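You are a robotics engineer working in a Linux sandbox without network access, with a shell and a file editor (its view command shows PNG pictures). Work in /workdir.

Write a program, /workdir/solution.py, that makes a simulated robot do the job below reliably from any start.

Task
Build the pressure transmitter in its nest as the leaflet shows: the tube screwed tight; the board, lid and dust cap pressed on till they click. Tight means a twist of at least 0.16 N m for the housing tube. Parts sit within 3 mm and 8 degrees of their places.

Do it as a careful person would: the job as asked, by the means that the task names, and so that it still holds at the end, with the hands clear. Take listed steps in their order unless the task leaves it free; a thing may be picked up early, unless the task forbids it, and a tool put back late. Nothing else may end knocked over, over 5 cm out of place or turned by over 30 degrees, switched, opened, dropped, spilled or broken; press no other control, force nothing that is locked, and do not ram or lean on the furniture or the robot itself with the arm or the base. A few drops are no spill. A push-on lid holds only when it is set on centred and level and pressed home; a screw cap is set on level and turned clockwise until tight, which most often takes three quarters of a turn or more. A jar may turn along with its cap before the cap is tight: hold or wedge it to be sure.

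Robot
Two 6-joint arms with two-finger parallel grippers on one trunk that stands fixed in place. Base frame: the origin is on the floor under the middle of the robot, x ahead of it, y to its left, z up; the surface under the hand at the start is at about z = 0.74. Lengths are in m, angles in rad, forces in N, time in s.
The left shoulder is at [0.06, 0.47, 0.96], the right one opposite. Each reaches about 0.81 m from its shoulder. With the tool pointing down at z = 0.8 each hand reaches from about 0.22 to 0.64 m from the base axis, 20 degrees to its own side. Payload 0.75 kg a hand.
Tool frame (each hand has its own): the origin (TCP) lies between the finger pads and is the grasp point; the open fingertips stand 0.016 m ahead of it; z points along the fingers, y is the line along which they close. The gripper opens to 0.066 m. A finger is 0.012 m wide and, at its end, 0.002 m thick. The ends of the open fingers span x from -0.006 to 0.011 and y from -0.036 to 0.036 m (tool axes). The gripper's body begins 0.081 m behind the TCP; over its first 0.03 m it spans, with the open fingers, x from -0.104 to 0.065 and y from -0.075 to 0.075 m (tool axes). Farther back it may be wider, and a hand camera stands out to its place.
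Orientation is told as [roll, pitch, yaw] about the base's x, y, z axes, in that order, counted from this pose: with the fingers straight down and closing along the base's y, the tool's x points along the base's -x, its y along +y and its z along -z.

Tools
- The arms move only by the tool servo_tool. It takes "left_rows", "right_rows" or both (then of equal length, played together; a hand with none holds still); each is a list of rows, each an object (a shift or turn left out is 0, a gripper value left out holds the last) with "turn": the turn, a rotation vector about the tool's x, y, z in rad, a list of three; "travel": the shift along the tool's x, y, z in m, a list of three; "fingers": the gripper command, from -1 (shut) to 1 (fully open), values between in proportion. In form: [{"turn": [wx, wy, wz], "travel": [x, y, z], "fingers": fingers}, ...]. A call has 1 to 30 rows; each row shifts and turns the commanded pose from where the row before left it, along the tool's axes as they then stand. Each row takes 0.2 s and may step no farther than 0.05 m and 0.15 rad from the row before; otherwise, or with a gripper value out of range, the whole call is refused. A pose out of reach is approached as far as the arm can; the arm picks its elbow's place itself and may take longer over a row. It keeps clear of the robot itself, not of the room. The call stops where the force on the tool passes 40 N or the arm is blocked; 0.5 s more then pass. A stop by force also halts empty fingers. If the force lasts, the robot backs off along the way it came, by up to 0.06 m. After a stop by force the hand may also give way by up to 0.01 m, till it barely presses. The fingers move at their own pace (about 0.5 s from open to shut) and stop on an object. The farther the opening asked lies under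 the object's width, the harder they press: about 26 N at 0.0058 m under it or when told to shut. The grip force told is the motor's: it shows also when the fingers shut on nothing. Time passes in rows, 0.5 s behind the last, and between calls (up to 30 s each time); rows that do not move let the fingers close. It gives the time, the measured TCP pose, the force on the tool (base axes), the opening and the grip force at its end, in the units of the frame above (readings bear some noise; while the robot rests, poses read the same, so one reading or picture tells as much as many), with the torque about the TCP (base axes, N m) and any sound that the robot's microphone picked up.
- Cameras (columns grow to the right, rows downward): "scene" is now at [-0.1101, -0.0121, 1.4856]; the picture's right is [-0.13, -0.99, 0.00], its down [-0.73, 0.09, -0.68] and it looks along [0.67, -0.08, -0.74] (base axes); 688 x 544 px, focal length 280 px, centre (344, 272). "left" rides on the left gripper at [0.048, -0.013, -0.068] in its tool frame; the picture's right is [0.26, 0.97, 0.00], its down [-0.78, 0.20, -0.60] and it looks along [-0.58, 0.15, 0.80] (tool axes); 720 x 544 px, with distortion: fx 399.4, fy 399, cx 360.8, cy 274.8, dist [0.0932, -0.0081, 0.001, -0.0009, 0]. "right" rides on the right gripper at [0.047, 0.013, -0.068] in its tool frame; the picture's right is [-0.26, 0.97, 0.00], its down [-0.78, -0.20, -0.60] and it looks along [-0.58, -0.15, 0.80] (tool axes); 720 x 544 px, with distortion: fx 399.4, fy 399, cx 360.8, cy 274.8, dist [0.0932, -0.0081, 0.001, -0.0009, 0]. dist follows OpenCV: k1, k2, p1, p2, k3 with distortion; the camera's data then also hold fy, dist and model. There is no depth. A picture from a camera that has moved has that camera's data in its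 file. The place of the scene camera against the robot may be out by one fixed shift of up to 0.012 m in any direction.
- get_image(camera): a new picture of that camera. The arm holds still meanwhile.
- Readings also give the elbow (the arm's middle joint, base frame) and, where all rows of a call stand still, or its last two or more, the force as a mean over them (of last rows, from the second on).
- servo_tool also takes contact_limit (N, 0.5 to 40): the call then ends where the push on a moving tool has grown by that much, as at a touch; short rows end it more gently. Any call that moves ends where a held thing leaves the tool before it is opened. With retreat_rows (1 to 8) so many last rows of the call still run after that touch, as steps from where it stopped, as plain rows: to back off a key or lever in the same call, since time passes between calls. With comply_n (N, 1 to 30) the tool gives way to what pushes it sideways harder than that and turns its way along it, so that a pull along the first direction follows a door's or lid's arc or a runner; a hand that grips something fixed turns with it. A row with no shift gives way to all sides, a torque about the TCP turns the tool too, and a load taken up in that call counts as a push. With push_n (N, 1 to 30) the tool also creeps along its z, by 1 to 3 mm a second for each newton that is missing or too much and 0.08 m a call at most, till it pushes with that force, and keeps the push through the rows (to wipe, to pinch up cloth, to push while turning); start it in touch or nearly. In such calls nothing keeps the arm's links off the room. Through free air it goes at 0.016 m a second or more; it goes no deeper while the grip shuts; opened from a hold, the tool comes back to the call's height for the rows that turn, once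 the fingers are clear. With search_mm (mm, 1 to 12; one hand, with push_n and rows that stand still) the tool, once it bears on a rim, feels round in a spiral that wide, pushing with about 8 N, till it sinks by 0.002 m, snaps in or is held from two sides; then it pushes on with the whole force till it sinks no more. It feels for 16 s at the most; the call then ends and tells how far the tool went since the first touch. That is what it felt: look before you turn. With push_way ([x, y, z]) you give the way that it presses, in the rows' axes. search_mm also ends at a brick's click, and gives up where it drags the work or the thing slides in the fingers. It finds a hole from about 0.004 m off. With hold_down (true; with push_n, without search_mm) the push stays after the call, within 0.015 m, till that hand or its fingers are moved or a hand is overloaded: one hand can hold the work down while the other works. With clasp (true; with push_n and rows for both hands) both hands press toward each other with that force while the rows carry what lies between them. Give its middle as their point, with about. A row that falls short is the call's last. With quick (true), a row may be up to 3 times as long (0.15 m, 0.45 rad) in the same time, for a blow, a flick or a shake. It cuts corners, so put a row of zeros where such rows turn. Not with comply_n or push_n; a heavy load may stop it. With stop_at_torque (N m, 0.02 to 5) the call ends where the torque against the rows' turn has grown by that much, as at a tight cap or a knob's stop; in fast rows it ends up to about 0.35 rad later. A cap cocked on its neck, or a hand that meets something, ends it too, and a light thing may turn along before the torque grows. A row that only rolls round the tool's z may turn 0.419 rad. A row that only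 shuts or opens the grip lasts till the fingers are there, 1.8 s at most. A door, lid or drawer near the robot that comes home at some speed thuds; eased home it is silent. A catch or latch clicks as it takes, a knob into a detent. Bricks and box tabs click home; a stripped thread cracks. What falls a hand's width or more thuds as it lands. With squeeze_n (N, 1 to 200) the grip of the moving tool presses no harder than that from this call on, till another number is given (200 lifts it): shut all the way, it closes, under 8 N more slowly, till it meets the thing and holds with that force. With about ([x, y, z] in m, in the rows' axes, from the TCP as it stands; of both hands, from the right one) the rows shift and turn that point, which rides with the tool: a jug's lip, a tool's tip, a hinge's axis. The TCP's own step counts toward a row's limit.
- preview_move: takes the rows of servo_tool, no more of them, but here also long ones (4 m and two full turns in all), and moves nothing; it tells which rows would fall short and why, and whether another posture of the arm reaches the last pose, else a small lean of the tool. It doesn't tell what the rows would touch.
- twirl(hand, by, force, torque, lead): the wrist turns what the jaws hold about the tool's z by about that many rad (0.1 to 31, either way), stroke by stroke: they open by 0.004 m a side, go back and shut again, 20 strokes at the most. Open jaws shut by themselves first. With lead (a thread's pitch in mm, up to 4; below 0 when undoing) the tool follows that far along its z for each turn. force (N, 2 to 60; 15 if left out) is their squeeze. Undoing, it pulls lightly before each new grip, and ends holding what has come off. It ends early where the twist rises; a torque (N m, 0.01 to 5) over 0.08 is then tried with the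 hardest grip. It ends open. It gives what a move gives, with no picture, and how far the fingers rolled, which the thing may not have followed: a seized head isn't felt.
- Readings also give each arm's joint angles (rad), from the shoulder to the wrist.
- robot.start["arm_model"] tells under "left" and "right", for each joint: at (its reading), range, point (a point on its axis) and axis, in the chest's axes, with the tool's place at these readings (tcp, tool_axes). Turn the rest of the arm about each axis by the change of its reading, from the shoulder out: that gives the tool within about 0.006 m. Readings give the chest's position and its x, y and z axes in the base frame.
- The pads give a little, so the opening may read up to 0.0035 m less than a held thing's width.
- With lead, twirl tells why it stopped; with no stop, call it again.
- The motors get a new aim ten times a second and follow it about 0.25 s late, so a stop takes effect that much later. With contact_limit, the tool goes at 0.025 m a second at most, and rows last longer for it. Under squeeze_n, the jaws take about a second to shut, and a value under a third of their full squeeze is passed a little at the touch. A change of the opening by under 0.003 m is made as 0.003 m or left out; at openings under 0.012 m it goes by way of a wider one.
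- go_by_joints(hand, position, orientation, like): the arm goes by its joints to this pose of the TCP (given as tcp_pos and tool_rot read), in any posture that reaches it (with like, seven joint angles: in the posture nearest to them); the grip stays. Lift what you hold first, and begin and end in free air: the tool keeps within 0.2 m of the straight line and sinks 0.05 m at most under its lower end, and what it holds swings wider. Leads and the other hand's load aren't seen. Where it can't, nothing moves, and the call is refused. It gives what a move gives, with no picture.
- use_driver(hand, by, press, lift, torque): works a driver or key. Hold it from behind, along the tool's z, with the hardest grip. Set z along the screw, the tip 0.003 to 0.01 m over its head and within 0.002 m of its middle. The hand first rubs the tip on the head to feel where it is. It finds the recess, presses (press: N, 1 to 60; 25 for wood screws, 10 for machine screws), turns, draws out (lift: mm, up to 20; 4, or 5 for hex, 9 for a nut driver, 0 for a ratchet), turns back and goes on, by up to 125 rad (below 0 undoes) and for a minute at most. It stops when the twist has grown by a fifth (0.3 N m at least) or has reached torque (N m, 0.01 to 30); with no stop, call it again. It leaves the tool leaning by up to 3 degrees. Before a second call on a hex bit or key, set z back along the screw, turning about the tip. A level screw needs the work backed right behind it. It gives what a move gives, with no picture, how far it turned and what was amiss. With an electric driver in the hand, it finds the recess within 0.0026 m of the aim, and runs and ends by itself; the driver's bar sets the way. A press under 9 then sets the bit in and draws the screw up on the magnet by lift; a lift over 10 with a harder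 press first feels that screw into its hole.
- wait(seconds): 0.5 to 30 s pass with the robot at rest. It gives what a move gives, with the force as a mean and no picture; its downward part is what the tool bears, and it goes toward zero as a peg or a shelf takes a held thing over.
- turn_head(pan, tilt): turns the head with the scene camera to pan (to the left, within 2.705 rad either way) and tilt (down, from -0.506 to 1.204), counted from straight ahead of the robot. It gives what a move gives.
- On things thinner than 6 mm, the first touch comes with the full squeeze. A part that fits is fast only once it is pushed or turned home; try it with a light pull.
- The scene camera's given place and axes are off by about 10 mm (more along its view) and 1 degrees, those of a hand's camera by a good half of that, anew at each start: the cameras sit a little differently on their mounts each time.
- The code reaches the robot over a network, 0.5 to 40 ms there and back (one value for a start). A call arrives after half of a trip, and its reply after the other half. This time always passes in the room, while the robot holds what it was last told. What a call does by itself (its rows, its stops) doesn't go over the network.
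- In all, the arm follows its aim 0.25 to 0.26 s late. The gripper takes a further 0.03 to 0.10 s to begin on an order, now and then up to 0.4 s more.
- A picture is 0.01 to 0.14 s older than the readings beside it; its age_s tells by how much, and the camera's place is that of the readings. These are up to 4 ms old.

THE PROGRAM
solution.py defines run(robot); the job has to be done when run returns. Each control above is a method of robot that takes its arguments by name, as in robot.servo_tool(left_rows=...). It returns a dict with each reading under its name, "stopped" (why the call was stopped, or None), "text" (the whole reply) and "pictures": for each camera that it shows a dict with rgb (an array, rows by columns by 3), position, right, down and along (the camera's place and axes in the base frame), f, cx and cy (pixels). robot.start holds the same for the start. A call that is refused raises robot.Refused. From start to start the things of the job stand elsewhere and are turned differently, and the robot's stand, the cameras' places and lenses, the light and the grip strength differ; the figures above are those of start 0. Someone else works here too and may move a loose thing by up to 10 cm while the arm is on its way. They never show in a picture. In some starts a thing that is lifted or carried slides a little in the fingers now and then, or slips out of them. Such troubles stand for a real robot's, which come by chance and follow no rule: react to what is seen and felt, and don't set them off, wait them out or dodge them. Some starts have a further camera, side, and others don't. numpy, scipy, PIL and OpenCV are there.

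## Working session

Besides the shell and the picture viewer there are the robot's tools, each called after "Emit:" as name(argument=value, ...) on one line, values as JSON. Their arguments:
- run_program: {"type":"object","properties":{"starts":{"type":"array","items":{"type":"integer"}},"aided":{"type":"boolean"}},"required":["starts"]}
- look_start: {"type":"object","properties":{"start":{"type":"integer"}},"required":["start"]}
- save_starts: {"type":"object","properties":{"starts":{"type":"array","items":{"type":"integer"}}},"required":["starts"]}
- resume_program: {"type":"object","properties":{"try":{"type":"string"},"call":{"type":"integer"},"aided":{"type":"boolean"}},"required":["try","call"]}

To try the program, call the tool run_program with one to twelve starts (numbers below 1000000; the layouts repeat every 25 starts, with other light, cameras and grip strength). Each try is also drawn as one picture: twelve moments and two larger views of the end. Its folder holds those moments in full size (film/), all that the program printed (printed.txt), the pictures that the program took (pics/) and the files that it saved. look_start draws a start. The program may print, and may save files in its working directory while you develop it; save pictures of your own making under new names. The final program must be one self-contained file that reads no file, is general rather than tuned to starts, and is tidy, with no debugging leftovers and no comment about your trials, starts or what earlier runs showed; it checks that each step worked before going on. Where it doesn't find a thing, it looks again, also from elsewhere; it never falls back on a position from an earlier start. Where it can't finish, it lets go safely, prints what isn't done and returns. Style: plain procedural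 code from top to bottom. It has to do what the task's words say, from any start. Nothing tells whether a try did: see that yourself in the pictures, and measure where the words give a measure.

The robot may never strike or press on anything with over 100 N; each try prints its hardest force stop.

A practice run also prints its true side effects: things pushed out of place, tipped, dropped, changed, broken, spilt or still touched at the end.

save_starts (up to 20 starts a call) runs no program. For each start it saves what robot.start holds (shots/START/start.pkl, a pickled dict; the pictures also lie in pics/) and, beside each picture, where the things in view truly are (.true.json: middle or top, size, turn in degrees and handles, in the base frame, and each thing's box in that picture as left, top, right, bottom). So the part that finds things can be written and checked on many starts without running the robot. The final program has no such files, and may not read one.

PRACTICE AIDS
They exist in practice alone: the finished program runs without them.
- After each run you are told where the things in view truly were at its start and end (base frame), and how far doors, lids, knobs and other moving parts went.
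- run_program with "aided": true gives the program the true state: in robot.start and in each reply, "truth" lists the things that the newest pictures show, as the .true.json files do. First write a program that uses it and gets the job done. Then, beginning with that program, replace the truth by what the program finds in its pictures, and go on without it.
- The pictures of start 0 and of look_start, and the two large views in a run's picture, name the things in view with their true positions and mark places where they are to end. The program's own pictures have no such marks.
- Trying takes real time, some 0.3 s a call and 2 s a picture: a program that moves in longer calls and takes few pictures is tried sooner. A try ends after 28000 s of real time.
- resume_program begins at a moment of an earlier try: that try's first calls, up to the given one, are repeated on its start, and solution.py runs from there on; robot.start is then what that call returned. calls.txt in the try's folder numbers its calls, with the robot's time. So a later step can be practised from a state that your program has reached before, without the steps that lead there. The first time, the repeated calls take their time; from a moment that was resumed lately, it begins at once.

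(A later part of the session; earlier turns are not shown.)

Emit:
run_program(starts=[185,186,187,188,189,190,191,192,193,194,195,196])

```text
start 185: the program ran to its end; ended at 1120 s after 742 calls; force stops 0; side effects: none; picture: runs/091_start185/film.png
truly, at the start (base frame, m): pressure port middle [0.56, 0.168, 0.766], turned -15.0 degrees; sealing gasket middle [0.471, 0.292, 0.772], turned -66.0 degrees; measuring cell middle [0.376, 0.083, 0.747], turned -26.0 degrees; board carrier middle [0.586, 0.069, 0.752], turned 56.0 degrees; circuit board middle [0.486, 0.26, 0.781], turned -66.0 degrees; housing tube middle [0.587, -0.164, 0.761], turned -130.0 degrees; connector lid middle [0.361, 0.144, 0.754], turned -175.0 degrees; dust cap middle [0.355, -0.178, 0.748], turned -100.0 degrees; parts holder middle [0.467, 0.301, 0.757], turned -66.0 degrees
truly, at the end (base frame, m): pressure port middle [0.5, 0.1, 0.777], turned -32.0 degrees; housing tube middle [0.5, 0.1, 0.825], turned -131.0 degrees; connector lid middle [0.5, 0.1, 0.873], turned -175.0 degrees; dust cap middle [0.5, 0.1, 0.883], turned -111.0 degrees; parts holder middle [0.469, 0.301, 0.757], turned -65.0 degrees
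The transmitter is built.

start 186: the program ran to its end; ended at 993 s after 614 calls; force stops 0; side effects: none; picture: runs/091_start186/film.png
truly, at the start (base frame, m): pressure port middle [0.565, 0.261, 0.766], turned 16.0 degrees; sealing gasket middle [0.351, 0.114, 0.772], turned -72.0 degrees; measuring cell middle [0.442, 0.204, 0.747], turned 30.0 degrees; board carrier middle [0.529, 0.105, 0.752], turned 68.0 degrees; circuit board middle [0.362, 0.081, 0.781], turned -72.0 degrees; housing tube middle [0.368, -0.139, 0.761], turned 114.0 degrees; connector lid middle [0.39, -0.033, 0.754], turned -28.0 degrees; dust cap middle [0.578, -0.101, 0.748], turned 148.0 degrees; parts holder middle [0.348, 0.124, 0.757], turned -72.0 degrees; brass bush middle [0.725, 0.529, 0.755], turned -180.0 degrees; transmitter leaflet middle [0.733, 0.125, 0.873], turned -86.0 degrees; brass bush middle [0.726, 0.571, 0.755], turned -180.0 degrees
truly, at the end (base frame, m): pressure port middle [0.45, 0.05, 0.777], turned -152.0 degrees; housing tube middle [0.45, 0.05, 0.825], turned 74.0 degrees; connector lid middle [0.45, 0.05, 0.873], turned -54.0 degrees; dust cap middle [0.45, 0.05, 0.883], turned 154.0 degrees; parts holder middle [0.349, 0.123, 0.757], turned -71.0 degrees
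The transmitter is built.

start 187: the program ran to its end; ended at 1098 s after 719 calls; force stops 0; side effects: none; picture: runs/091_start187/film.png
truly, at the start (base frame, m): pressure port middle [0.417, 0.297, 0.766], turned -45.0 degrees; sealing gasket middle [0.317, 0.133, 0.772], turned -64.0 degrees; measuring cell middle [0.483, 0.113, 0.747], turned 26.0 degrees; board carrier middle [0.421, -0.19, 0.752], turned -162.0 degrees; circuit board middle [0.332, 0.101, 0.781], turned -64.0 degrees; housing tube middle [0.666, -0.276, 0.761], turned 104.0 degrees; connector lid middle [0.58, -0.286, 0.754], turned -162.0 degrees; dust cap middle [0.42, -0.354, 0.748], turned 93.0 degrees; parts holder middle [0.312, 0.142, 0.757], turned -64.0 degrees
truly, at the end (base frame, m): pressure port middle [0.45, -0.05, 0.777], turned 148.0 degrees; housing tube middle [0.45, -0.05, 0.825], turned 153.0 degrees; connector lid middle [0.45, -0.05, 0.873], turned -133.0 degrees; dust cap middle [0.45, -0.05, 0.883], turned 147.0 degrees; parts holder middle [0.312, 0.141, 0.757], turned -64.0 degrees
The transmitter is built.

start 188: the program ran to its end; ended at 1039 s after 711 calls; force stops 0; side effects: none; picture: runs/091_start188/film.png
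truly, at the start (base frame, m): pressure port middle [0.463, -0.098, 0.766], turned 123.0 degrees; sealing gasket middle [0.512, 0.23, 0.772], turned -113.0 degrees; measuring cell middle [0.543, 0.109, 0.747], turned -2.0 degrees; board carrier middle [0.422, 0.131, 0.752], turned 180.0 degrees; circuit board middle [0.498, 0.198, 0.781], turned -113.0 degrees; housing tube middle [0.372, -0.063, 0.761], turned 108.0 degrees; connector lid middle [0.588, -0.16, 0.754], turned 118.0 degrees; dust cap middle [0.592, -0.021, 0.748], turned -72.0 degrees; parts holder middle [0.516, 0.24, 0.757], turned -113.0 degrees
truly, at the end (base frame, m): pressure port middle [0.45, 0.0, 0.777], turned 148.0 degrees; housing tube middle [0.45, 0.0, 0.825], turned 178.0 degrees; connector lid middle [0.45, 0.0, 0.873], turned 146.0 degrees; dust cap middle [0.45, 0.0, 0.883], turned -61.0 degrees; parts holder middle [0.516, 0.239, 0.757], turned -113.0 degrees
The transmitter is built.

start 189: the program ran to its end; ended at 528 s after 313 calls; force stops 0; side effects: none; picture: runs/091_start189/film.png
truly, at the start (base frame, m): pressure port middle [0.397, 0.067, 0.766], turned -92.0 degrees; sealing gasket middle [0.372, 0.184, 0.772], turned -99.0 degrees; measuring cell middle [0.452, -0.026, 0.747], turned -76.0 degrees; board carrier middle [0.611, -0.026, 0.752], turned 113.0 degrees; circuit board middle [0.367, 0.149, 0.781], turned -99.0 degrees; housing tube middle [0.621, 0.072, 0.761], turned -22.0 degrees; connector lid middle [0.374, -0.143, 0.754], turned -95.0 degrees; dust cap middle [0.506, 0.178, 0.748], turned -68.0 degrees; parts holder middle [0.374, 0.194, 0.757], turned -99.0 degrees
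truly, at the end (base frame, m): pressure port middle [0.5, 0.05, 0.777], turned -90.0 degrees; measuring cell middle [0.5, 0.05, 0.807], turned -46.0 degrees; board carrier middle [0.66, 0.058, 0.752], turned 112.0 degrees; circuit board middle [0.367, 0.149, 0.781], turned -99.0 degrees; housing tube middle [0.331, -0.03, 0.761], turned 55.0 degrees; connector lid middle [0.374, -0.143, 0.754], turned -95.0 degrees; dust cap middle [0.506, 0.178, 0.748], turned -68.0 degrees; parts holder middle [0.374, 0.194, 0.757], turned -99.0 degrees
Stopped: no grip was found on the carrier.
Not done: carrier, board, tube, lid, cap.

start 190: the program ran to its end; ended at 1025 s after 677 calls; force stops 0; side effects: none; picture: runs/091_start190/film.png
truly, at the start (base frame, m): pressure port middle [0.489, 0.321, 0.766], turned 135.0 degrees; sealing gasket middle [0.366, 0.199, 0.772], turned -88.0 degrees; measuring cell middle [0.518, 0.108, 0.747], turned -119.0 degrees; board carrier middle [0.516, -0.117, 0.752], turned 88.0 degrees; circuit board middle [0.367, 0.164, 0.781], turned -88.0 degrees; housing tube middle [0.411, -0.29, 0.761], turned 136.0 degrees; connector lid middle [0.494, 0.183, 0.754], turned 149.0 degrees; dust cap middle [0.432, -0.18, 0.748], turned -2.0 degrees; parts holder middle [0.365, 0.209, 0.757], turned -88.0 degrees; transmitter leaflet middle [0.747, -0.052, 0.873], turned -84.0 degrees
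truly, at the end (base frame, m): pressure port middle [0.45, 0.0, 0.777], turned 89.0 degrees; housing tube middle [0.45, 0.0, 0.825], turned -70.0 degrees; connector lid middle [0.45, 0.0, 0.873], turned 134.0 degrees; dust cap middle [0.45, 0.0, 0.883], turned 0.0 degrees; parts holder middle [0.366, 0.209, 0.757], turned -88.0 degrees
The transmitter is built.

start 191: the program ran to its end; ended at 991 s after 603 calls; force stops 0; side effects: none; picture: runs/091_start191/film.png
truly, at the start (base frame, m): pressure port middle [0.572, -0.173, 0.766], turned -157.0 degrees; sealing gasket middle [0.354, 0.075, 0.772], turned -83.0 degrees; measuring cell middle [0.57, 0.122, 0.747], turned 149.0 degrees; board carrier middle [0.454, 0.102, 0.752], turned -54.0 degrees; circuit board middle [0.359, 0.041, 0.781], turned -83.0 degrees; housing tube middle [0.606, -0.301, 0.761], turned 165.0 degrees; connector lid middle [0.356, -0.185, 0.754], turned -57.0 degrees; dust cap middle [0.344, -0.065, 0.748], turned -40.0 degrees; parts holder middle [0.353, 0.085, 0.757], turned -83.0 degrees
truly, at the end (base frame, m): pressure port middle [0.45, -0.1, 0.777], turned 148.0 degrees; housing tube middle [0.45, -0.1, 0.825], turned 148.0 degrees; connector lid middle [0.45, -0.1, 0.873], turned -57.0 degrees; dust cap middle [0.45, -0.1, 0.883], turned -60.0 degrees; parts holder middle [0.353, 0.085, 0.757], turned -83.0 degrees
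The transmitter is built.

start 192: the program ran to its end; ended at 1148 s after 747 calls; force stops 0; side effects: none; picture: runs/091_start192/film.png
truly, at the start (base frame, m): pressure port middle [0.361, 0.093, 0.766], turned 148.0 degrees; sealing gasket middle [0.436, 0.138, 0.772], turned -90.0 degrees; measuring cell middle [0.351, -0.153, 0.747], turned -167.0 degrees; board carrier middle [0.371, 0.018, 0.752], turned -91.0 degrees; circuit board middle [0.436, 0.103, 0.781], turned -90.0 degrees; housing tube middle [0.508, -0.144, 0.761], turned -146.0 degrees; connector lid middle [0.467, -0.243, 0.754], turned 19.0 degrees; dust cap middle [0.53, -0.042, 0.748], turned 138.0 degrees; parts holder middle [0.436, 0.148, 0.757], turned -90.0 degrees; transmitter leaflet middle [0.704, -0.1, 0.873], turned -91.0 degrees
truly, at the end (base frame, m): pressure port middle [0.45, -0.05, 0.777], turned 28.0 degrees; housing tube middle [0.45, -0.05, 0.825], turned -139.0 degrees; connector lid middle [0.45, -0.05, 0.873], turned 34.0 degrees; dust cap middle [0.45, -0.05, 0.883], turned 120.0 degrees; parts holder middle [0.436, 0.148, 0.757], turned -90.0 degrees
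The transmitter is built.

start 193: the program ran to its end; ended at 1080 s after 705 calls; force stops 0; side effects: none; picture: runs/091_start193/film.png
truly, at the start (base frame, m): pressure port middle [0.358, 0.097, 0.766], turned -75.0 degrees; sealing gasket middle [0.575, 0.107, 0.772], turned -83.0 degrees; measuring cell middle [0.489, -0.234, 0.747], turned 164.0 degrees; board carrier middle [0.482, 0.163, 0.752], turned 139.0 degrees; circuit board middle [0.58, 0.072, 0.781], turned -83.0 degrees; housing tube middle [0.554, -0.027, 0.761], turned 24.0 degrees; connector lid middle [0.502, -0.167, 0.754], turned -40.0 degrees; parts holder middle [0.574, 0.117, 0.757], turned -83.0 degrees
truly, at the end (base frame, m): pressure port middle [0.45, -0.05, 0.777], turned -32.0 degrees; housing tube middle [0.45, -0.05, 0.825], turned 157.0 degrees; connector lid middle [0.45, -0.05, 0.873], turned -25.0 degrees; dust cap middle [0.45, -0.05, 0.883], turned 116.0 degrees
The transmitter is built.

start 194: the program ran to its end; ended at 1329 s after 841 calls; force stops 0; side effects: none; picture: runs/091_start194/film.png
truly, at the start (base frame, m): pressure port middle [0.316, 0.06, 0.766], turned -44.0 degrees; sealing gasket middle [0.462, -0.007, 0.772], turned -68.0 degrees; measuring cell middle [0.605, 0.105, 0.747], turned 4.0 degrees; board carrier middle [0.566, 0.015, 0.752], turned 113.0 degrees; circuit board middle [0.475, -0.04, 0.781], turned -68.0 degrees; housing tube middle [0.531, -0.298, 0.76], turned 5.0 degrees; connector lid middle [0.362, -0.141, 0.754], turned 60.0 degrees; dust cap middle [0.45, -0.513, 0.748], turned -92.0 degrees; parts holder middle [0.458, 0.002, 0.757], turned -68.0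 degrees; transmitter leaflet middle [0.739, -0.265, 0.873], turned -95.0 degrees
truly, at the end (base frame, m): pressure port middle [0.5, -0.2, 0.777], turned -152.0 degrees; housing tube middle [0.5, -0.2, 0.825], turned 109.0 degrees; connector lid middle [0.5, -0.2, 0.873], turned 45.0 degrees; dust cap middle [0.5, -0.2, 0.883], turned -64.0 degrees
The transmitter is built.

start 195: the program ran to its end; ended at 1169 s after 790 calls; force stops 0; side effects: none; picture: runs/091_start195/film.png
truly, at the start (base frame, m): pressure port middle [0.485, 0.198, 0.76], turned 79.0 degrees; sealing gasket middle [0.575, 0.212, 0.772], turned -63.0 degrees; measuring cell middle [0.556, -0.085, 0.747], turned 99.0 degrees; board carrier middle [0.492, 0.098, 0.752], turned 154.0 degrees; circuit board middle [0.59, 0.18, 0.781], turned -63.0 degrees; housing tube middle [0.39, -0.008, 0.761], turned -146.0 degrees; connector lid middle [0.485, -0.12, 0.754], turned -60.0 degrees; dust cap middle [0.465, -0.178, 0.748], turned -88.0 degrees; parts holder middle [0.57, 0.221, 0.757], turned -63.0 degrees
truly, at the end (base frame, m): pressure port middle [0.5, 0.0, 0.777], turned -91.0 degrees; housing tube middle [0.5, 0.0, 0.825], turned 178.0 degrees; connector lid middle [0.5, 0.0, 0.873], turned -60.0 degrees; dust cap middle [0.5, 0.0, 0.883], turned -89.0 degrees; parts holder middle [0.57, 0.221, 0.757], turned -63.0 degrees
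The transmitter is built.

start 196: the program ran to its end; ended at 1137 s after 747 calls; force stops 0; side effects: none; picture: runs/091_start196/film.png
truly, at the start (base frame, m): pressure port middle [0.321, 0.218, 0.766], turned -114.0 degrees; sealing gasket middle [0.517, 0.221, 0.772], turned -57.0 degrees; measuring cell middle [0.571, -0.019, 0.747], turned 156.0 degrees; board carrier middle [0.518, 0.082, 0.752], turned 136.0 degrees; circuit board middle [0.536, 0.191, 0.781], turned -57.0 degrees; housing tube middle [0.489, -0.079, 0.761], turned -8.0 degrees; connector lid middle [0.32, -0.253, 0.754], turned -174.0 degrees; dust cap middle [0.446, -0.285, 0.748], turned 28.0 degrees; parts holder middle [0.511, 0.229, 0.757], turned -57.0 degrees; transmitter leaflet middle [0.739, 0.124, 0.873], turned -86.0 degrees
truly, at the end (base frame, m): pressure port middle [0.45, 0.0, 0.777], turned -151.0 degrees; housing tube middle [0.45, 0.0, 0.825], turned 85.0 degrees; connector lid middle [0.45, 0.0, 0.873], turned 142.0 degrees; dust cap middle [0.45, 0.0, 0.883], turned 42.0 degrees; parts holder middle [0.511, 0.229, 0.757], turned -57.0 degrees
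The transmitter is built.
```

```bash
cd /workdir && md5sum solution.py core.py fallback_091.py && wc -l src/*.py solution.py && ls runs/091_start189 && cat runs/091_start189/printed.txt && ls runs/091_start189/pics | tail -20
```

```text
3ffc7b7edb138efdaab56e759213a139  solution.py
3ffc7b7edb138efdaab56e759213a139  core.py
3ffc7b7edb138efdaab56e759213a139  fallback_091.py
    95 src/10_head.py
    79 src/20_shapes.py
   253 src/30_arm.py
   129 src/35_room.py
   238 src/40_vision.py
   161 src/45_colour.py
   141 src/50_calib.py
   182 src/60_find.py
   221 src/70_plan.py
   167 src/80_handle.py
   170 src/82_insert.py
    75 src/85_screw.py
   137 src/90_run.py
  2048 solution.py
  4096 total
calls.txt
film
film.png
pics
printed.txt
solution.py
Stopped: no grip was found on the carrier.
Not done: carrier, board, tube, lid, cap.
309_left.json
309_left.png
310_right.json
310_right.png
325_left.json
325_left.png
326_right.json
326_right.png
331_scene.json
331_scene.png
335_right.json
335_right.png
339_right.json
339_right.png
343_scene.json
343_scene.png
345_left.json
345_left.png
348_scene.json
348_scene.png
```

```bash
cd /workdir && cat src/70_plan.py src/90_run.py
```

```text
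# ---------------------------------------------------------------- choosing grips

def part(base, rise, entry, near, height, width, stop=0.0, squeeze=200, weight=0.0, clicks=False):
    return SimpleNamespace(base=base, rise=rise * MM, entry=entry * MM, near=near * MM, height=height * MM,
                           width=width * MM, stop=stop * MM, squeeze=squeeze, weight=weight, clicks=clicks)


LEAFLET = ("port", "gasket", "cell", "carrier", "board", "tube", "lid", "cap")
# Each part sits on its base, its foot this much higher (rise), and is clear of the stack when lifted by its entry. It
# is gripped at a height, across a width, and lowered to so far above its seat (stop); the stack guides it once it is
# near that. The loaded carrier is the carrier with the board clicked in.
PARTS = {
    "port": part("nest", rise=10.5, entry=25, near=5, height=28, width=41, weight=2.5),
    "gasket": part("port", rise=44.1, entry=10, near=2.5, height=2.2, width=22, stop=2, squeeze=3),
    "cell": part("port", rise=48.8, entry=4, near=2, height=5, width=26),
    "carrier": part("cell", rise=7, entry=7, near=3, height=4.5, width=32),
    "board": part("carrier", rise=11, entry=14, near=4.5, height=25, width=1.6, clicks=True),
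    "loaded carrier": part("cell", rise=7, entry=7, near=3, height=4.5, width=32),
    "tube": part("port", rise=34.2, entry=71, near=2.5, height=46, width=40, stop=4.5, weight=2.0),
    "lid": part("tube", rise=73.1, entry=7, near=4, height=10.5, width=40, clicks=True),
    "cap": part("lid", rise=17, entry=12, near=4.5, height=6, width=17.5, squeeze=15, clicks=True),
}
GAP = 11 * MM
GRIP = np.dtype([("tool", float, (4, 4)), ("width", float), ("cost", float)])


def seat_of(name):
    """Where a part belongs: upright on the axis of its base, and turned like the nest (the board like its carrier).

    The carrier is set a little anticlockwise, since tightening the tube turns the stack by its play in the nest.
    """
    base = state.things[PARTS[name].base]
    yaw = yaw_of(state.things["nest"]) + 2 * DEG * ("carrier" in name)
    if name == "board":
        yaw += wrap(yaw_of(base) - yaw, np.pi)
    return shift(*apply(base, [0, 0, PARTS[name].rise])) @ spin(yaw)


def seats_of(name):
    """The seat with each turn about its axis that the part may have."""
    step = 360 if name == "board" else PERIOD.get(name, 15)
    return np.array([seat_of(name) @ spin(angle * DEG) for angle in range(0, 360, step)])


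def lower_corner(slant):
    """The point of the fingertips that is lowest at a slant, which is given in degrees."""
    return PINCH + MM * np.array([np.clip(slant / 4, -5, 5), 0, 1.6])


def pinches(name, lying, azimuth, slant):
    """The ways to pinch a part from a direction: a point of the tool, its place on the part, the width and a cost.

    The fingers should reach well round a part that lies, and stay above the foot of one that stands. The flat gasket
    is taken with the lower corner of the fingertips. The carrier can also be taken by its posts.
    """
    height, width, cost = PARTS[name].height, PARTS[name].width, 0
    if name == "gasket":
        return [(lower_corner(slant), -1.3 * MM * UP, width, 0), (lower_corner(slant), 0 * UP, width, 3)]
    if name == "port" and azimuth % 60 == 0:
        width, cost = 47.4 * MM, 0.7
    ways = []
    for depth, more in ((0.3 * width, 0), (0.15 * width, 3)) if lying else ((0, 0),):
        tips = 5 * MM * abs(np.sin(slant * DEG)) + (1.8 * MM + depth) * np.cos(slant * DEG)
        ways.append((PINCH - depth * UP, max(height, tips + 0.8 * MM) * UP, width, cost + more))
    if "carrier" in name and azimuth % 180 == 90:
        ways.append((PINCH, 18 * MM * UP, 29.4 * MM, 3))
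    if "carrier" in name and azimuth % 180 == 0:
        ways += [(PINCH, MM * np.array([x, 0, 18]), 7.9 * MM, 5) for x in (-12.1, 12.1)]
    return ways


@functools.cache
def grips_of(name, lying):
    """The grips in which the fingers can hold a part, with the tool's pose in the part's frame."""
    grips, step = [], {"board": 180, "port": 30}.get(name, 15)
    for azimuth, slant in itertools.product(range(0, 360, step), range(-180, 180, 6)):
        for point, place, width, cost in pinches(name, lying, azimuth, slant):
            tool = slanted(azimuth * DEG, slant * DEG, place) @ shift(*-point)
            if apply(inverse(tool), SHAPES[name].corners)[:, 2].min() > -0.058:
                grips.append((tool, width, cost))
    return np.array(grips, GRIP)


def strain(hand, poses):
    """How awkward tool poses are for an arm: more near postures that failed, and without bounds out of reach."""
    joints = solve_joints(hand, poses) - state.errors[hand][:6]
    spare = np.minimum(joints - LOWEST, HIGHEST - joints)
    slant = np.arccos(np.clip(-poses[..., 2, 2], -1, 1))
    cost = ((slant / 0.5) ** 2 + (joints[..., 3] / 0.9) ** 2 + (joints[..., 5] / 1.5) ** 2
            + (np.maximum(1.2 - joints[..., 2], 0) / 0.35) ** 2 + (np.maximum(0.75 - joints[..., 2], 0) / 0.06) ** 2
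            + (np.maximum(0.3 - spare, 0) ** 2).sum(-1) * 20
            + sum(3 * np.exp(-((joints - failed) ** 2).sum(-1) / 0.3 ** 2) for failed in state.failures[hand]))
    return np.where((spare > 0.04).all(-1) & (slant < 70 * DEG), cost, np.inf)


def off_plate(tools, margin):
    """Whether the open fingers stay in front of the robot's plate."""
    return (tools[..., 0, :3] @ finger_points(OPEN).T).min(-1) + tools[..., 0, 3] > PLATE_FRONT + margin


def grip_costs(hand, name, poses, grips, lift=0.03):
    """What each grip costs on a part in each pose: the arm's strain, there and higher up, and any lack of room."""
    tools = poses[:, None] @ grips["tool"]
    cost = np.where((np.abs(tools[..., 2, 1]) < 0.55) & (tools[..., 2, 2] < 0), (tools[..., 2, 1] / 0.2) ** 2, np.inf)
    able = np.isfinite(cost)
    if able.any():
        cost[able] += (strain(hand, tools[able]) + strain(hand, shift(z=lift) @ tools[able])) / 2
    widths = np.broadcast_to(grips["width"], cost.shape)
    heights, least = height_map((name, *state.built)), (-0.7 if name == "gasket" else 0.3) * MM
    for width in np.unique(widths[np.isfinite(cost)]):
        able = np.isfinite(cost) & (widths == width)
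        fingers = finger_points(width, width + GAP)
        near, far = (headroom(heights, tools[able], fingers, margin) for margin in (2 * MM, 6 * MM))
        body = headroom(height_map((name,)), tools[able], BODY_POINTS, 8 * MM)
        cramped = headroom(state.furniture, tools[able], BODY_POINTS, 24 * MM) < 15 * MM
        free = (near > least) & (body > 5 * MM) & off_plate(tools[able], 10 * MM)
        cost[able] += np.where(free, 0, np.inf) + 1.5 * (far < least - MM) + 5 * cramped
    return cost


def skewed(name, pose, skew):
    return about(middle_of(name, pose), spin(skew)) @ pose


def plan_move(name, start, goals, lift, onward=0.0, skew=0.0):
    """The cheapest way to take a part from a pose to one of the goals, each of which may have an onward cost.

    With a skew, the fingers come down askew and turn the part by that much as they shut.
    """
    start = skewed(name, start, skew)
    grips, best = grips_of(name, leaning(start)), SimpleNamespace(cost=np.inf)
    for hand in HANDS:
        costs = grips["cost"] + grip_costs(hand, name, start[None], grips)[0]
        able = np.isfinite(costs)
        if able.any():
            costs = costs[able] + 1.3 * grip_costs(hand, name, goals, grips[able], lift) + np.reshape(onward, (-1, 1))
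            goal, grip = np.unravel_index(costs.argmin(), costs.shape)
            if costs[goal, grip] < best.cost:
                best = SimpleNamespace(cost=costs[goal, grip], name=name, hand=hand, grip=grips[able][grip],
                                       start=start, goal=goals[goal], skew=skew, relay=False)
    return best


def free_rests(name, lean):
    """Poses of a part on places of the mat with room around them: one in the middle and one on each side."""
    places = np.array(list(itertools.product(np.arange(0.28, 0.5, 0.01), np.arange(-0.4, 0.4, 0.01), [BENCH])))
    room = height_at(room_around(name), places) - SHAPES[name].radius
    best = [(np.minimum(room, 0.05) - 0.15 * np.linalg.norm(places - (0.38, y, BENCH), axis=1)).argmax()
            for y in (0, 0.2, -0.2)]
    return np.array([resting(name, lean, yaw * DEG, place) for place in places[best] for yaw in range(0, 360, 30)])


@contextlib.contextmanager
def foreseen(name):
    """For a while, takes the parts before this one to stand in the nest already."""
    things, built = state.things, state.built
    state.things, state.built = dict(things), state.steps[:state.steps.index(name)]
    for earlier in state.built[len(built):]:
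        state.things[earlier] = seat_of(earlier)
    yield
    state.things, state.built = things, built


def plan_seating(name, start):
    return plan_move(name, start, seats_of(name), PARTS[name].entry + 0.014)


def plan_relay(name):
    """The best move of a part to a free place on the mat, counting what it will cost to seat it from there.

    A part that has fallen over may have to be laid another way round before it can be stood up, or be let go while
    it still leans a little. A round part that stands on its head can be tipped to any side.
    """
    start, rests = state.things[name], free_rests(name, RESTS[name][0])
    rolls = [spin(angle * DEG) for angle in range(0, 360, 360 if name in PERIOD or leaning(start) else 30)]
    with foreseen(name):
        onward = [min(plan_seating(name, rest).cost, 40) for rest in rests]
    move = plan_move(name, start, rests, 0.03, onward)
    for lean in [30, -30] * ("carrier" in name) + RESTS[name][1:]:
        if move.cost > 40 and lean < lean_of(start) / DEG + 10:
            more = free_rests(name, lean)
            onward += [5 + plan_move(name, rest, rests, 0.03, onward).cost for rest in more]
            rests = np.r_[rests, more]
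            move = min((plan_move(name, start, rests @ roll, 0.03, onward) for roll in rolls), key=lambda way: way.cost)
    for skew in (-20, 20):
        if np.isinf(move.cost) and leaning(start):
            move = plan_move(name, start, rests, 0.03, onward, skew * DEG)
    move.relay = True
    return move


def hemmed_in(name):
    """Whether the stack will have grown in the way of nearly every grip on a part when its turn comes."""
    def count():
        grips = grips_of(name, leaning(state.things[name]))
        return sum((grip_costs(hand, name, state.things[name][None], grips) < 20).sum() for hand in HANDS)

    now = count()
    with foreseen(name):
        return count() < min(8, now / 2)


def plan(name):
    """The next move toward seating a part; its cost is without bounds if there is no grip.

    It goes to its seat or, where that is awkward, to a better place on the mat. Later parts that the stack would hem
    in, and any that leave no room for the fingers, are set aside first.
    """
    later = [other for other in state.steps[state.steps.index(name) + 1:]
             if other not in ON_HOLDER and state.relays.count(other) < 2]
    for other in later:
        if hemmed_in(other) and np.isfinite((move := plan_relay(other)).cost):
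            return move
    move = plan_seating(name, state.things[name])
    if move.cost > 12 and name != "board" and (relay := plan_relay(name)).cost + 3 < move.cost:
        move = relay
    for other in sorted(later, key=lambda other: np.linalg.norm(middle_of(other) - middle_of(name))):
        if np.isinf(move.cost) and np.linalg.norm(middle_of(other) - middle_of(name)) < 0.12:
            move = plan_relay(other)
    return move

# ---------------------------------------------------------------- the job

# The seconds after which no further move is begun.
PATIENCE = 5000


def begin(robot):
    """Clears the scene camera's view, finds the nest and calibrates both arms on it."""
    vars(state).update(
        robot=robot, reply=robot.start, clicks=0, on_holder=set(ON_HOLDER), things={}, built=[], relays=[],
        held={}, gripped={}, aim={}, adrift=set(), seat={}, sightings=[], scene_shift=np.zeros(3),
        steps=list(LEAFLET), furniture=np.zeros(MAP_SIZE, np.float32), failures={hand: [] for hand in HANDS},
        errors={hand: np.zeros(18) for hand in HANDS}, lag_change={hand: np.zeros((2, 6)) for hand in HANDS},
        mount={hand: inverse(read_pose(robot.start, hand)) @ view_of(robot.start["pictures"][hand]).pose
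               for hand in HANDS})
    for hand in HANDS:
        state.aim[hand] = read_joints(hand)
        swing(hand, parking(hand))
    view, rough = spot_nest()
    state.things["nest"] = rough @ spin(np.pi * (np.sin(yaw_of(rough)) > 0))
    map_furniture(view)
    for hand in HANDS:
        calibrate(hand)
    refine_calibration()
    state.sightings.clear()
    state.scene_shift = (state.things["nest"] - rough)[:3, 3] * [1, 1, 0]
    map_furniture(survey())


def locate(name, last, wish):
    """Finds a part that is not in the fingers: on the stack, on the holder, where it was last, or anywhere else."""
    if np.linalg.norm((last - seat_of(name))[:2, 3]) < 0.04:
        seat = nearest_turn(name, shift(z=PARTS[name].stop * (name == "tube")) @ seat_of(name), last)
        if inspect(name, seat):
            return
    state.things.pop(name, None)
    if name in ON_HOLDER:
        state.on_holder.add(name)
        for viewpoint in VIEWPOINTS:
            if resight(examine("holder", state.things["holder"], viewpoint) or find("holder"), name):
                return
        state.on_holder.discard(name)
        del state.things[name]
    if not examine(name, resting(name, RESTS[name][0], 0, middle_of(name, last)), wish):
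        find(name, last)


def empty(hand):
    """Sets down what a hand still holds, on a free place of the mat or in its slot, and opens the hand."""
    if holds(hand):
        name, in_tool = state.held[hand]
        if name == "board":
            rests = np.array([state.things["holder"] @ ON_HOLDER[name] @ spin(angle) for angle in (0, np.pi)])
        else:
            rests = np.concatenate([free_rests(name, lean) for lean in RESTS[name][:2]])
        grip = np.array([(inverse(in_tool), opening(hand), 0)], GRIP)
        costs = np.minimum(grip_costs(hand, name, rests, grip)[:, 0], 99)
        costs += 0.01 * np.minimum(strain(hand, rests @ inverse(in_tool)), 99)
        park(OTHER[hand])
        for rest in rests[np.argsort(costs)[:3]]:
            with contextlib.suppress(Lost):
                check_hold(hand)
                return set_down(hand, rest)
    let_go(hand)


def fasten(name, clicks):
    """Finishes a part that is on the stack. Tells whether it is home."""
    if name == "tube":
        return fasten_tube()
    if PARTS[name].clicks and (seated(name) or seated(name, 2.5 * MM)):
        for _ in range(2):
            if state.clicks == clicks:
                press_with_tips(name)
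                inspect(name, state.things[name])
        return state.clicks > clicks
    return seated(name)


def check_stack(wish):
    """Looks at the stack from the top down while no tube holds it. Parts that have left it are to be mounted again.

    A board that has clicked stays in its carrier, so the two count as one part.
    """
    if state.built[-1:] == ["board"]:
        del state.things["carrier"]
        state.things["loaded carrier"] = state.things.pop("board") @ shift(z=-PARTS["board"].rise)
        for names in (state.steps, state.built):
            names[names.index("carrier"):names.index("board") + 1] = ["loaded carrier"]
    while state.built and "tube" not in state.built:
        name = state.built.pop()
        locate(name, state.things[name], wish)
        if seated(name):
            return note_built(name)


def mount(name, wish):
    """Makes one move toward mounting a part, and looks at what came of it."""
    check_bench()
    move, clicks, lost = plan(name), state.clicks, False
    if np.isinf(move.cost):
        if not roll_clear(name):
            raise Stuck(f"no grip was found on the {name}")
        return locate(name, state.things[name], wish)
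    try:
        pick(move)
        (set_down if move.relay else insert)(move.hand, move.goal)
    except Lost:
        lost = move.hand in state.held
        tool = (move.goal if lost else move.start) @ move.grip["tool"]
        state.failures[move.hand].append(solve_joints(move.hand, tool) - state.errors[move.hand][:6])
        empty(move.hand)
    locate(move.name, state.things[move.name], wish)
    if move.name == name and fasten(name, clicks):
        note_built(name)
    elif lost and np.linalg.norm((state.things[move.name] - seat_of(name))[:2, 3]) > 0.03:
        check_stack(wish)


def missing():
    return [name for name in state.steps if name not in state.built]


def run(robot):
    try:
        begin(robot)
        take_stock()
        for wish in VIEWPOINTS * 30:
            if missing() and state.reply["clock"] < PATIENCE:
                mount(missing()[0], wish)
    except (Stuck, robot.Refused) as reason:
        print(f"Stopped: {reason}.")
        for hand in list(state.held):
            empty(hand)
    park(*HANDS)
    print(f"Not done: {', '.join(missing())}." if missing() else "The transmitter is built.")
```

```bash
cd /workdir && cat src/80_handle.py src/35_room.py && cat pp.py && python3 pp.py 2 1 091_start189 348_scene 345_left 339_right 335_right
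```

```text
# ---------------------------------------------------------------- picking up and setting down

def nearest_turn(name, goal, pose):
    """The goal, turned about its axis as near to a pose as the part's symmetry allows."""
    turned = change_of(inverse(goal) @ pose)[5]
    return goal @ spin(turned - (wrap(turned, PERIOD[name] * DEG) if name in PERIOD else 0))


def top_of(name):
    return apply(state.things[name], SHAPES[name].corners)[:, 2].max()


def resight(view, name):
    """Measures a resting part again from close by. Tells whether it is still there."""
    if name in state.on_holder:
        holder = sought([view], unknown("holder", state.things["holder"], (3, 3, 2, 0.4, 0.4, 2)), things_but("holder"))
        if holder.support < 0.5:
            return False
        state.things["holder"] = holder.pose
        for rider in state.on_holder:
            state.things[rider] = holder.pose @ ON_HOLDER[rider]
        body = unknown(name, state.things[name], (0.7, 0.7, 0.3, 1, 1, 1.5))
        fit([view], [body], (4, 3, 2, 2), things_but(name))
    else:
        pose = state.things[name]
        if on_bench(name):
            pose = shift(z=BENCH - apply(pose, SHAPES[name].corners)[:, 2].min()) @ pose
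        pose = aligned(view, name, pose, (0,), 16, things_but(name))[1]
        body = sought([view], at_rest(name, pose, 2, 3), things_but(name))
    if body.support < 0.35 or body.count < 30:
        return False
    state.things[name] = body.pose
    return True


def holds(hand):
    return hand in state.held and abs(opening(hand) - state.gripped[hand]) < max(2.5 * MM, 0.25 * state.gripped[hand])


def check_hold(hand):
    if not holds(hand):
        raise Lost


def held_pose(hand):
    return tool_pose(hand) @ state.held[hand][1]


def pick(move):
    """Measures a part from above and from close by, takes it with the move's grip and lifts it."""
    def around():
        return skewed(name, state.things[name], move.skew) @ move.grip["tool"]

    def above():
        return shift(z=top_of(name) + 12 * MM - apply(around(), PINCH)[2]) @ around()

    def clear(tool, width):
        return reachable(hand, tool) and headroom(heights, tool, hand_points(width), 5 * MM) > 4 * MM

    hand, name, width = move.hand, move.name, move.grip["width"]
    heights, wide, ready = height_map((name,)), min(OPEN, width + 0.036), OPEN if move.skew else width + GAP
    wide = wide if clear(above(), wide) else ready
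    start = next((tool for tool in (above() @ shift(z=-0.035), shift(z=0.02) @ above()) if clear(tool, wide)), above())
    park(OTHER[hand])
    set_fingers(hand, wide)
    if not (travel(hand, start) and resight(look(hand), name)
            and glide(hand, above(), 0.01) and resight(look(hand), name)):
        raise Lost
    set_fingers(hand, ready)
    if not (settle(hand, above()) and glide(hand, shift(z=2 * MM) @ around(), 0.008)
            and settle(hand, around(), within=0.5 * MM)):
        raise Lost
    set_fingers(hand, 0, PARTS[name].squeeze)
    if not -4.5 * MM < opening(hand) - width < 2 * MM:
        raise Lost
    tool = tool_pose(hand)
    in_tool = inverse(tool) @ skewed(name, state.things.pop(name), move.skew)
    in_tool[1, 3] -= apply(in_tool, [0, 0, PARTS[name].height])[1]
    state.held[hand], state.gripped[hand] = (name, in_tool), opening(hand)
    state.on_holder.discard(name)
    glide(hand, shift(z=0.03) @ tool, 0.006)
    check_hold(hand)


def carry(hand, pose):
    if not travel(hand, pose @ inverse(state.held[hand][1])):
        raise Lost
    check_hold(hand)


def lower(hand, goal, near):
    """Lowers the held part along the upright through a goal pose, and returns the height that is left.

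    It ends at the goal, at a click, where the part slides off to the side, or where it is held up: near the goal
    at once, higher up only after a light push.
    """
    name, in_tool = state.held[hand]
    foot, tool = in_tool[:3, 3], goal @ inverse(in_tool)
    left = lowest = -miss_of(hand, tool, foot)[2]
    clicks, stalls, known = state.clicks, 0, state.lag_change[hand]
    while left > -1.5 * MM * (PARTS[name].stop == 0) + 0.4 * MM and state.clicks == clicks:
        if stalls >= (3 if left < near else 5):
            break
        if not inch(hand, shift(z=left - 2 * MM) @ tool, foot, (0, 0, 2, 3, 4)[stalls], stalls == 0):
            break
        miss = miss_of(hand, tool, foot)
        left = -miss[2]
        if stalls > 1 and np.linalg.norm(miss[:2]) > 3.5 * MM:
            break
        if left < lowest - 0.5 * MM:
            lowest, stalls, known = left, 0, state.lag_change[hand]
        else:
            stalls += 1
            if stalls == 2:
                state.lag_change[hand] = known
    check_hold(hand)
    return left


def let_go(hand):
    """Opens the fingers and draws them up, clear of what they held."""
    name, lift = None, 0.04
    if hand in state.held:
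        name = state.held[hand][0]
        state.things[name] = held_pose(hand)
        lift = max(top_of(name) + 15 * MM - apply(tool_pose(hand), PINCH)[2], 0.02)
        del state.held[hand]
    set_fingers(hand, min(OPEN, opening(hand) + GAP))
    glide(hand, raised(hand, tool_pose(hand), lift), 0.008)


def set_down(hand, goal):
    carry(hand, shift(z=0.03) @ goal)
    glide(hand, shift(z=8 * MM) @ goal @ inverse(state.held[hand][1]), 0.008)
    lower(hand, shift(z=-3 * MM) @ goal, 9 * MM)
    bear(hand, 0.5)
    state.relays.append(state.held[hand][0])
    let_go(hand)


def roll_clear(name):
    """Rolls a lying part toward the side with more room, with a fingertip on its back. Tells whether there is a way.

    The fingertip follows the six-sided port farther down, to tip it over its edge.
    """
    def appeal(way):
        return min(height_at(room_around(name), top + 0.025 * way), 0.03) - 0.002 * way[0] * np.sign(top[0] - 0.4)

    top = np.r_[middle_of(name)[:2], top_of(name) - (10 if name == "port" else 4) * MM]
    across = np.cross(state.things[name][:3, 2], UP)
    hand, way = nearer_hand(top), max((across, -across), key=appeal)
    for behind in MM * np.array([8, 3, -2]) if leaning(state.things[name]) else ():
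        starts = np.array([slanted(heading * DEG, slant * DEG, top - behind * way) @ shift(*-lower_corner(slant))
                           for heading in range(0, 360, 15) for slant in range(-60, 61, 6)])
        strokes = np.array([shift(z=0.02) @ starts, starts, shift(*0.045 * way) @ starts])
        free = (headroom(height_map((name,)), strokes, hand_points(0), 4 * MM) > 0) & off_plate(strokes, 4 * MM)
        costs = np.where(free, strain(hand, strokes), np.inf).sum(0)
        if np.isfinite(costs.min()):
            above, start, end = strokes[:, costs.argmin()]
            park(OTHER[hand])
            set_fingers(hand, 0)
            if travel(hand, above) and settle(hand, above, within=MM) and glide(hand, start, 0.004):
                glide(hand, end, 0.003)
            glide(hand, raised(hand, tool_pose(hand), 0.03), 0.008)
            return True
    return False

# ---------------------------------------------------------------- keeping clear
# The room is a map of heights over the bench. It includes the plate on which the arms stand.

CELL, MAP_CORNER, MAP_SIZE = 2 * MM, np.array([0.0, -0.8]), (500, 800)
CLUTTER = 0.065


def along_edges(solid, gap):
    return np.vstack([np.linspace(a, b, int(np.linalg.norm(b - a) / gap) + 2) for a, b in solid.ends])


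FINGER_POINTS = along_edges(SHAPES["finger"], 9 * MM)
BODY_POINTS = along_edges(shape(block((-30, 36), (-75, 75), (-110, -81)), block((-105, -55), (-22, 22), (-135, -88)),
                                block((36, 66), (-26, 26), (-95, -64)), block((-35, 35), (-35, 35), (-230, -110))),
                          25 * MM)


def height_at(heights, places):
    cells = np.clip(np.rint((places[..., :2] - MAP_CORNER) / CELL).astype(int), 0, np.array(MAP_SIZE) - 1)
    return heights[cells[..., 0], cells[..., 1]]


def disc_of(radius, cell=CELL):
    return cv2.getStructuringElement(cv2.MORPH_ELLIPSE, (2 * int(round(radius / cell)) + 1,) * 2)


def finger_poses(tool, width):
    return [tool @ frame(np.diag([1.0, side, 1.0]), (0, side * width / 2, 0)) for side in (-1, 1)]


def finger_points(*widths):
    return np.vstack([apply(pose, FINGER_POINTS) for width in widths for pose in finger_poses(np.eye(4), width)])


def hand_points(width):
    return np.vstack([finger_points(width), BODY_POINTS])


def height_map(skip=(), beside=None, floor=0.0):
    """The heights of the furniture, of the things but those skipped, and of the arm that another moves beside."""
    solids = [apply(pose, solid) for name, pose in state.things.items() if name not in skip
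              for solid in SHAPES[name].solids]
    if beside:
        tool = tool_pose(beside)
        arm = [end + block((-1, 1), (-1, 1), (0, 10)) * 0.05 for end in (SHOULDER[beside], apply(tool, [0, 0, -0.2]))]
        solids += [np.vstack(arm), apply(tool, hand_points(OPEN))]
    heights = np.zeros(MAP_SIZE, np.float32)
    for corners in sorted(solids, key=lambda corners: corners[:, 2].max()):
        cells = np.rint((corners[:, :2] - MAP_CORNER) / CELL).astype(np.int32)
        cv2.fillConvexPoly(heights, cv2.convexHull(cells[:, ::-1].copy()), corners[:, 2].max() - BENCH)
    return np.maximum(np.maximum(heights, state.furniture), floor)


def room_around(name):
    """A map of how far it is to the nearest other thing."""
    return cv2.distanceTransform((height_map((name,)) == 0).astype(np.uint8), cv2.DIST_L2, 5) * CELL


def headroom(heights, poses, points, margin):
    """How far these points of the tool stay above what lies within a margin beside them, for each pose."""
    heights = cv2.dilate(heights, disc_of(margin))
    poses, points = poses.astype(np.float32), points.astype(np.float32)
    places = points @ np.swapaxes(poses[..., :3, :3], -1, -2) + poses[..., None, :3, 3]
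    rows, columns = (np.clip((places[..., i] - float(MAP_CORNER[i])) / CELL + 0.5, 0, MAP_SIZE[i] - 1).astype(np.int16)
                     for i in (0, 1))
    return (places[..., 2] - BENCH - heights[rows, columns]).min(-1)


def moving_points(hand):
    points = hand_points(opening(hand))
    if hand in state.held:
        name, in_tool = state.held[hand]
        points = np.vstack([points, apply(in_tool, SHAPES[name].corners)])
    return points


def raised(hand, pose, lift):
    """A pose that is lifted, and drawn in as far as is needed to stay in reach."""
    out = bearing(hand, pose[:3, 3])
    for draw in np.linspace(0, 0.6, 5) * lift:
        lifted = shift(-draw * np.cos(out), -draw * np.sin(out), lift) @ pose
        if motor_joints(hand, lifted)[2] > LOWEST[2] + 0.1:
            break
    return lifted


def way_to(hand, goal):
    """Joint goals that lead to a pose over everything in the way, lifted at both ends as far as is needed."""
    heights, points = height_map(beside=OTHER[hand], floor=CLUTTER), moving_points(hand)
    start, best = tool_pose(hand), None
    for lifts in sorted(itertools.product((0, 0.015, 0.03, 0.05, 0.08, 0.12, 0.17), repeat=2), key=sum):
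        ends = [raised(hand, pose, lift) for pose, lift in zip((start, goal), lifts)]
        way = np.linspace(*(motor_joints(hand, end) for end in ends), 20)
        poses = np.array([chain(hand, true_joints(hand, joints))[0] for joints in way])
        room = headroom(heights, poses, points, 12 * MM).min()
        if way[:, 2].min() > LOWEST[2] - 0.15 and (best is None or room > best[0] + MM):
            best = room, ends
            if room > 10 * MM:
                break
    if best is None or best[0] < 0:
        return None
    first, last = best[1]
    return [motor_joints(hand, pose) for pose in (blend(start, first, 0.5), first, last, blend(last, goal, 0.5), goal)]


def travel(hand, goal):
    """Goes to a pose by a free way.

    The friction of a nearly straight arm reads as a large force and may stop it in free air; it then goes on slowly.
    """
    for step in (0.03, 0.01, 0.01, 0.01, 0.01):
        anchor(hand)
        goals = way_to(hand, goal)
        if goals and follow(hand, goals, step):
            return True
        if not goals or read_joints(hand)[2] > 0.8:
            break
    return False


def parking(hand):
    return slanted(-0.15 * SIDE[hand], 0, (0.3, 0.45 * SIDE[hand], 1.0))


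def park(*hands):
    for hand in hands:
        if np.linalg.norm(tool_pose(hand)[:3, 3] - parking(hand)[:3, 3]) > 0.03 and travel(hand, parking(hand)):
            swing(hand, parking(hand))
"""pp.py cols scale run name... -> v/a.png from saved pics"""
import sys,cv2,numpy as np
cols,s,run=int(sys.argv[1]),float(sys.argv[2]),sys.argv[3];ims=[]
for n in sys.argv[4:]:
    im=cv2.imread(f'runs/{run}/pics/{n}.png')
    if 'scene' not in n: im=im[::-1,::-1]
    im=cv2.copyMakeBorder(np.ascontiguousarray(im),0,0,0,720-im.shape[1],cv2.BORDER_CONSTANT);im=cv2.resize(im,None,fx=s,fy=s,interpolation=cv2.INTER_AREA)
    cv2.putText(im,n,(5,18),0,.6,(0,255,255),2);ims.append(im)
while len(ims)%cols: ims.append(ims[0]*0)
cv2.imwrite('v/a.png',np.vstack([np.hstack(ims[i:i+cols]) for i in range(0,len(ims),cols)]))
```

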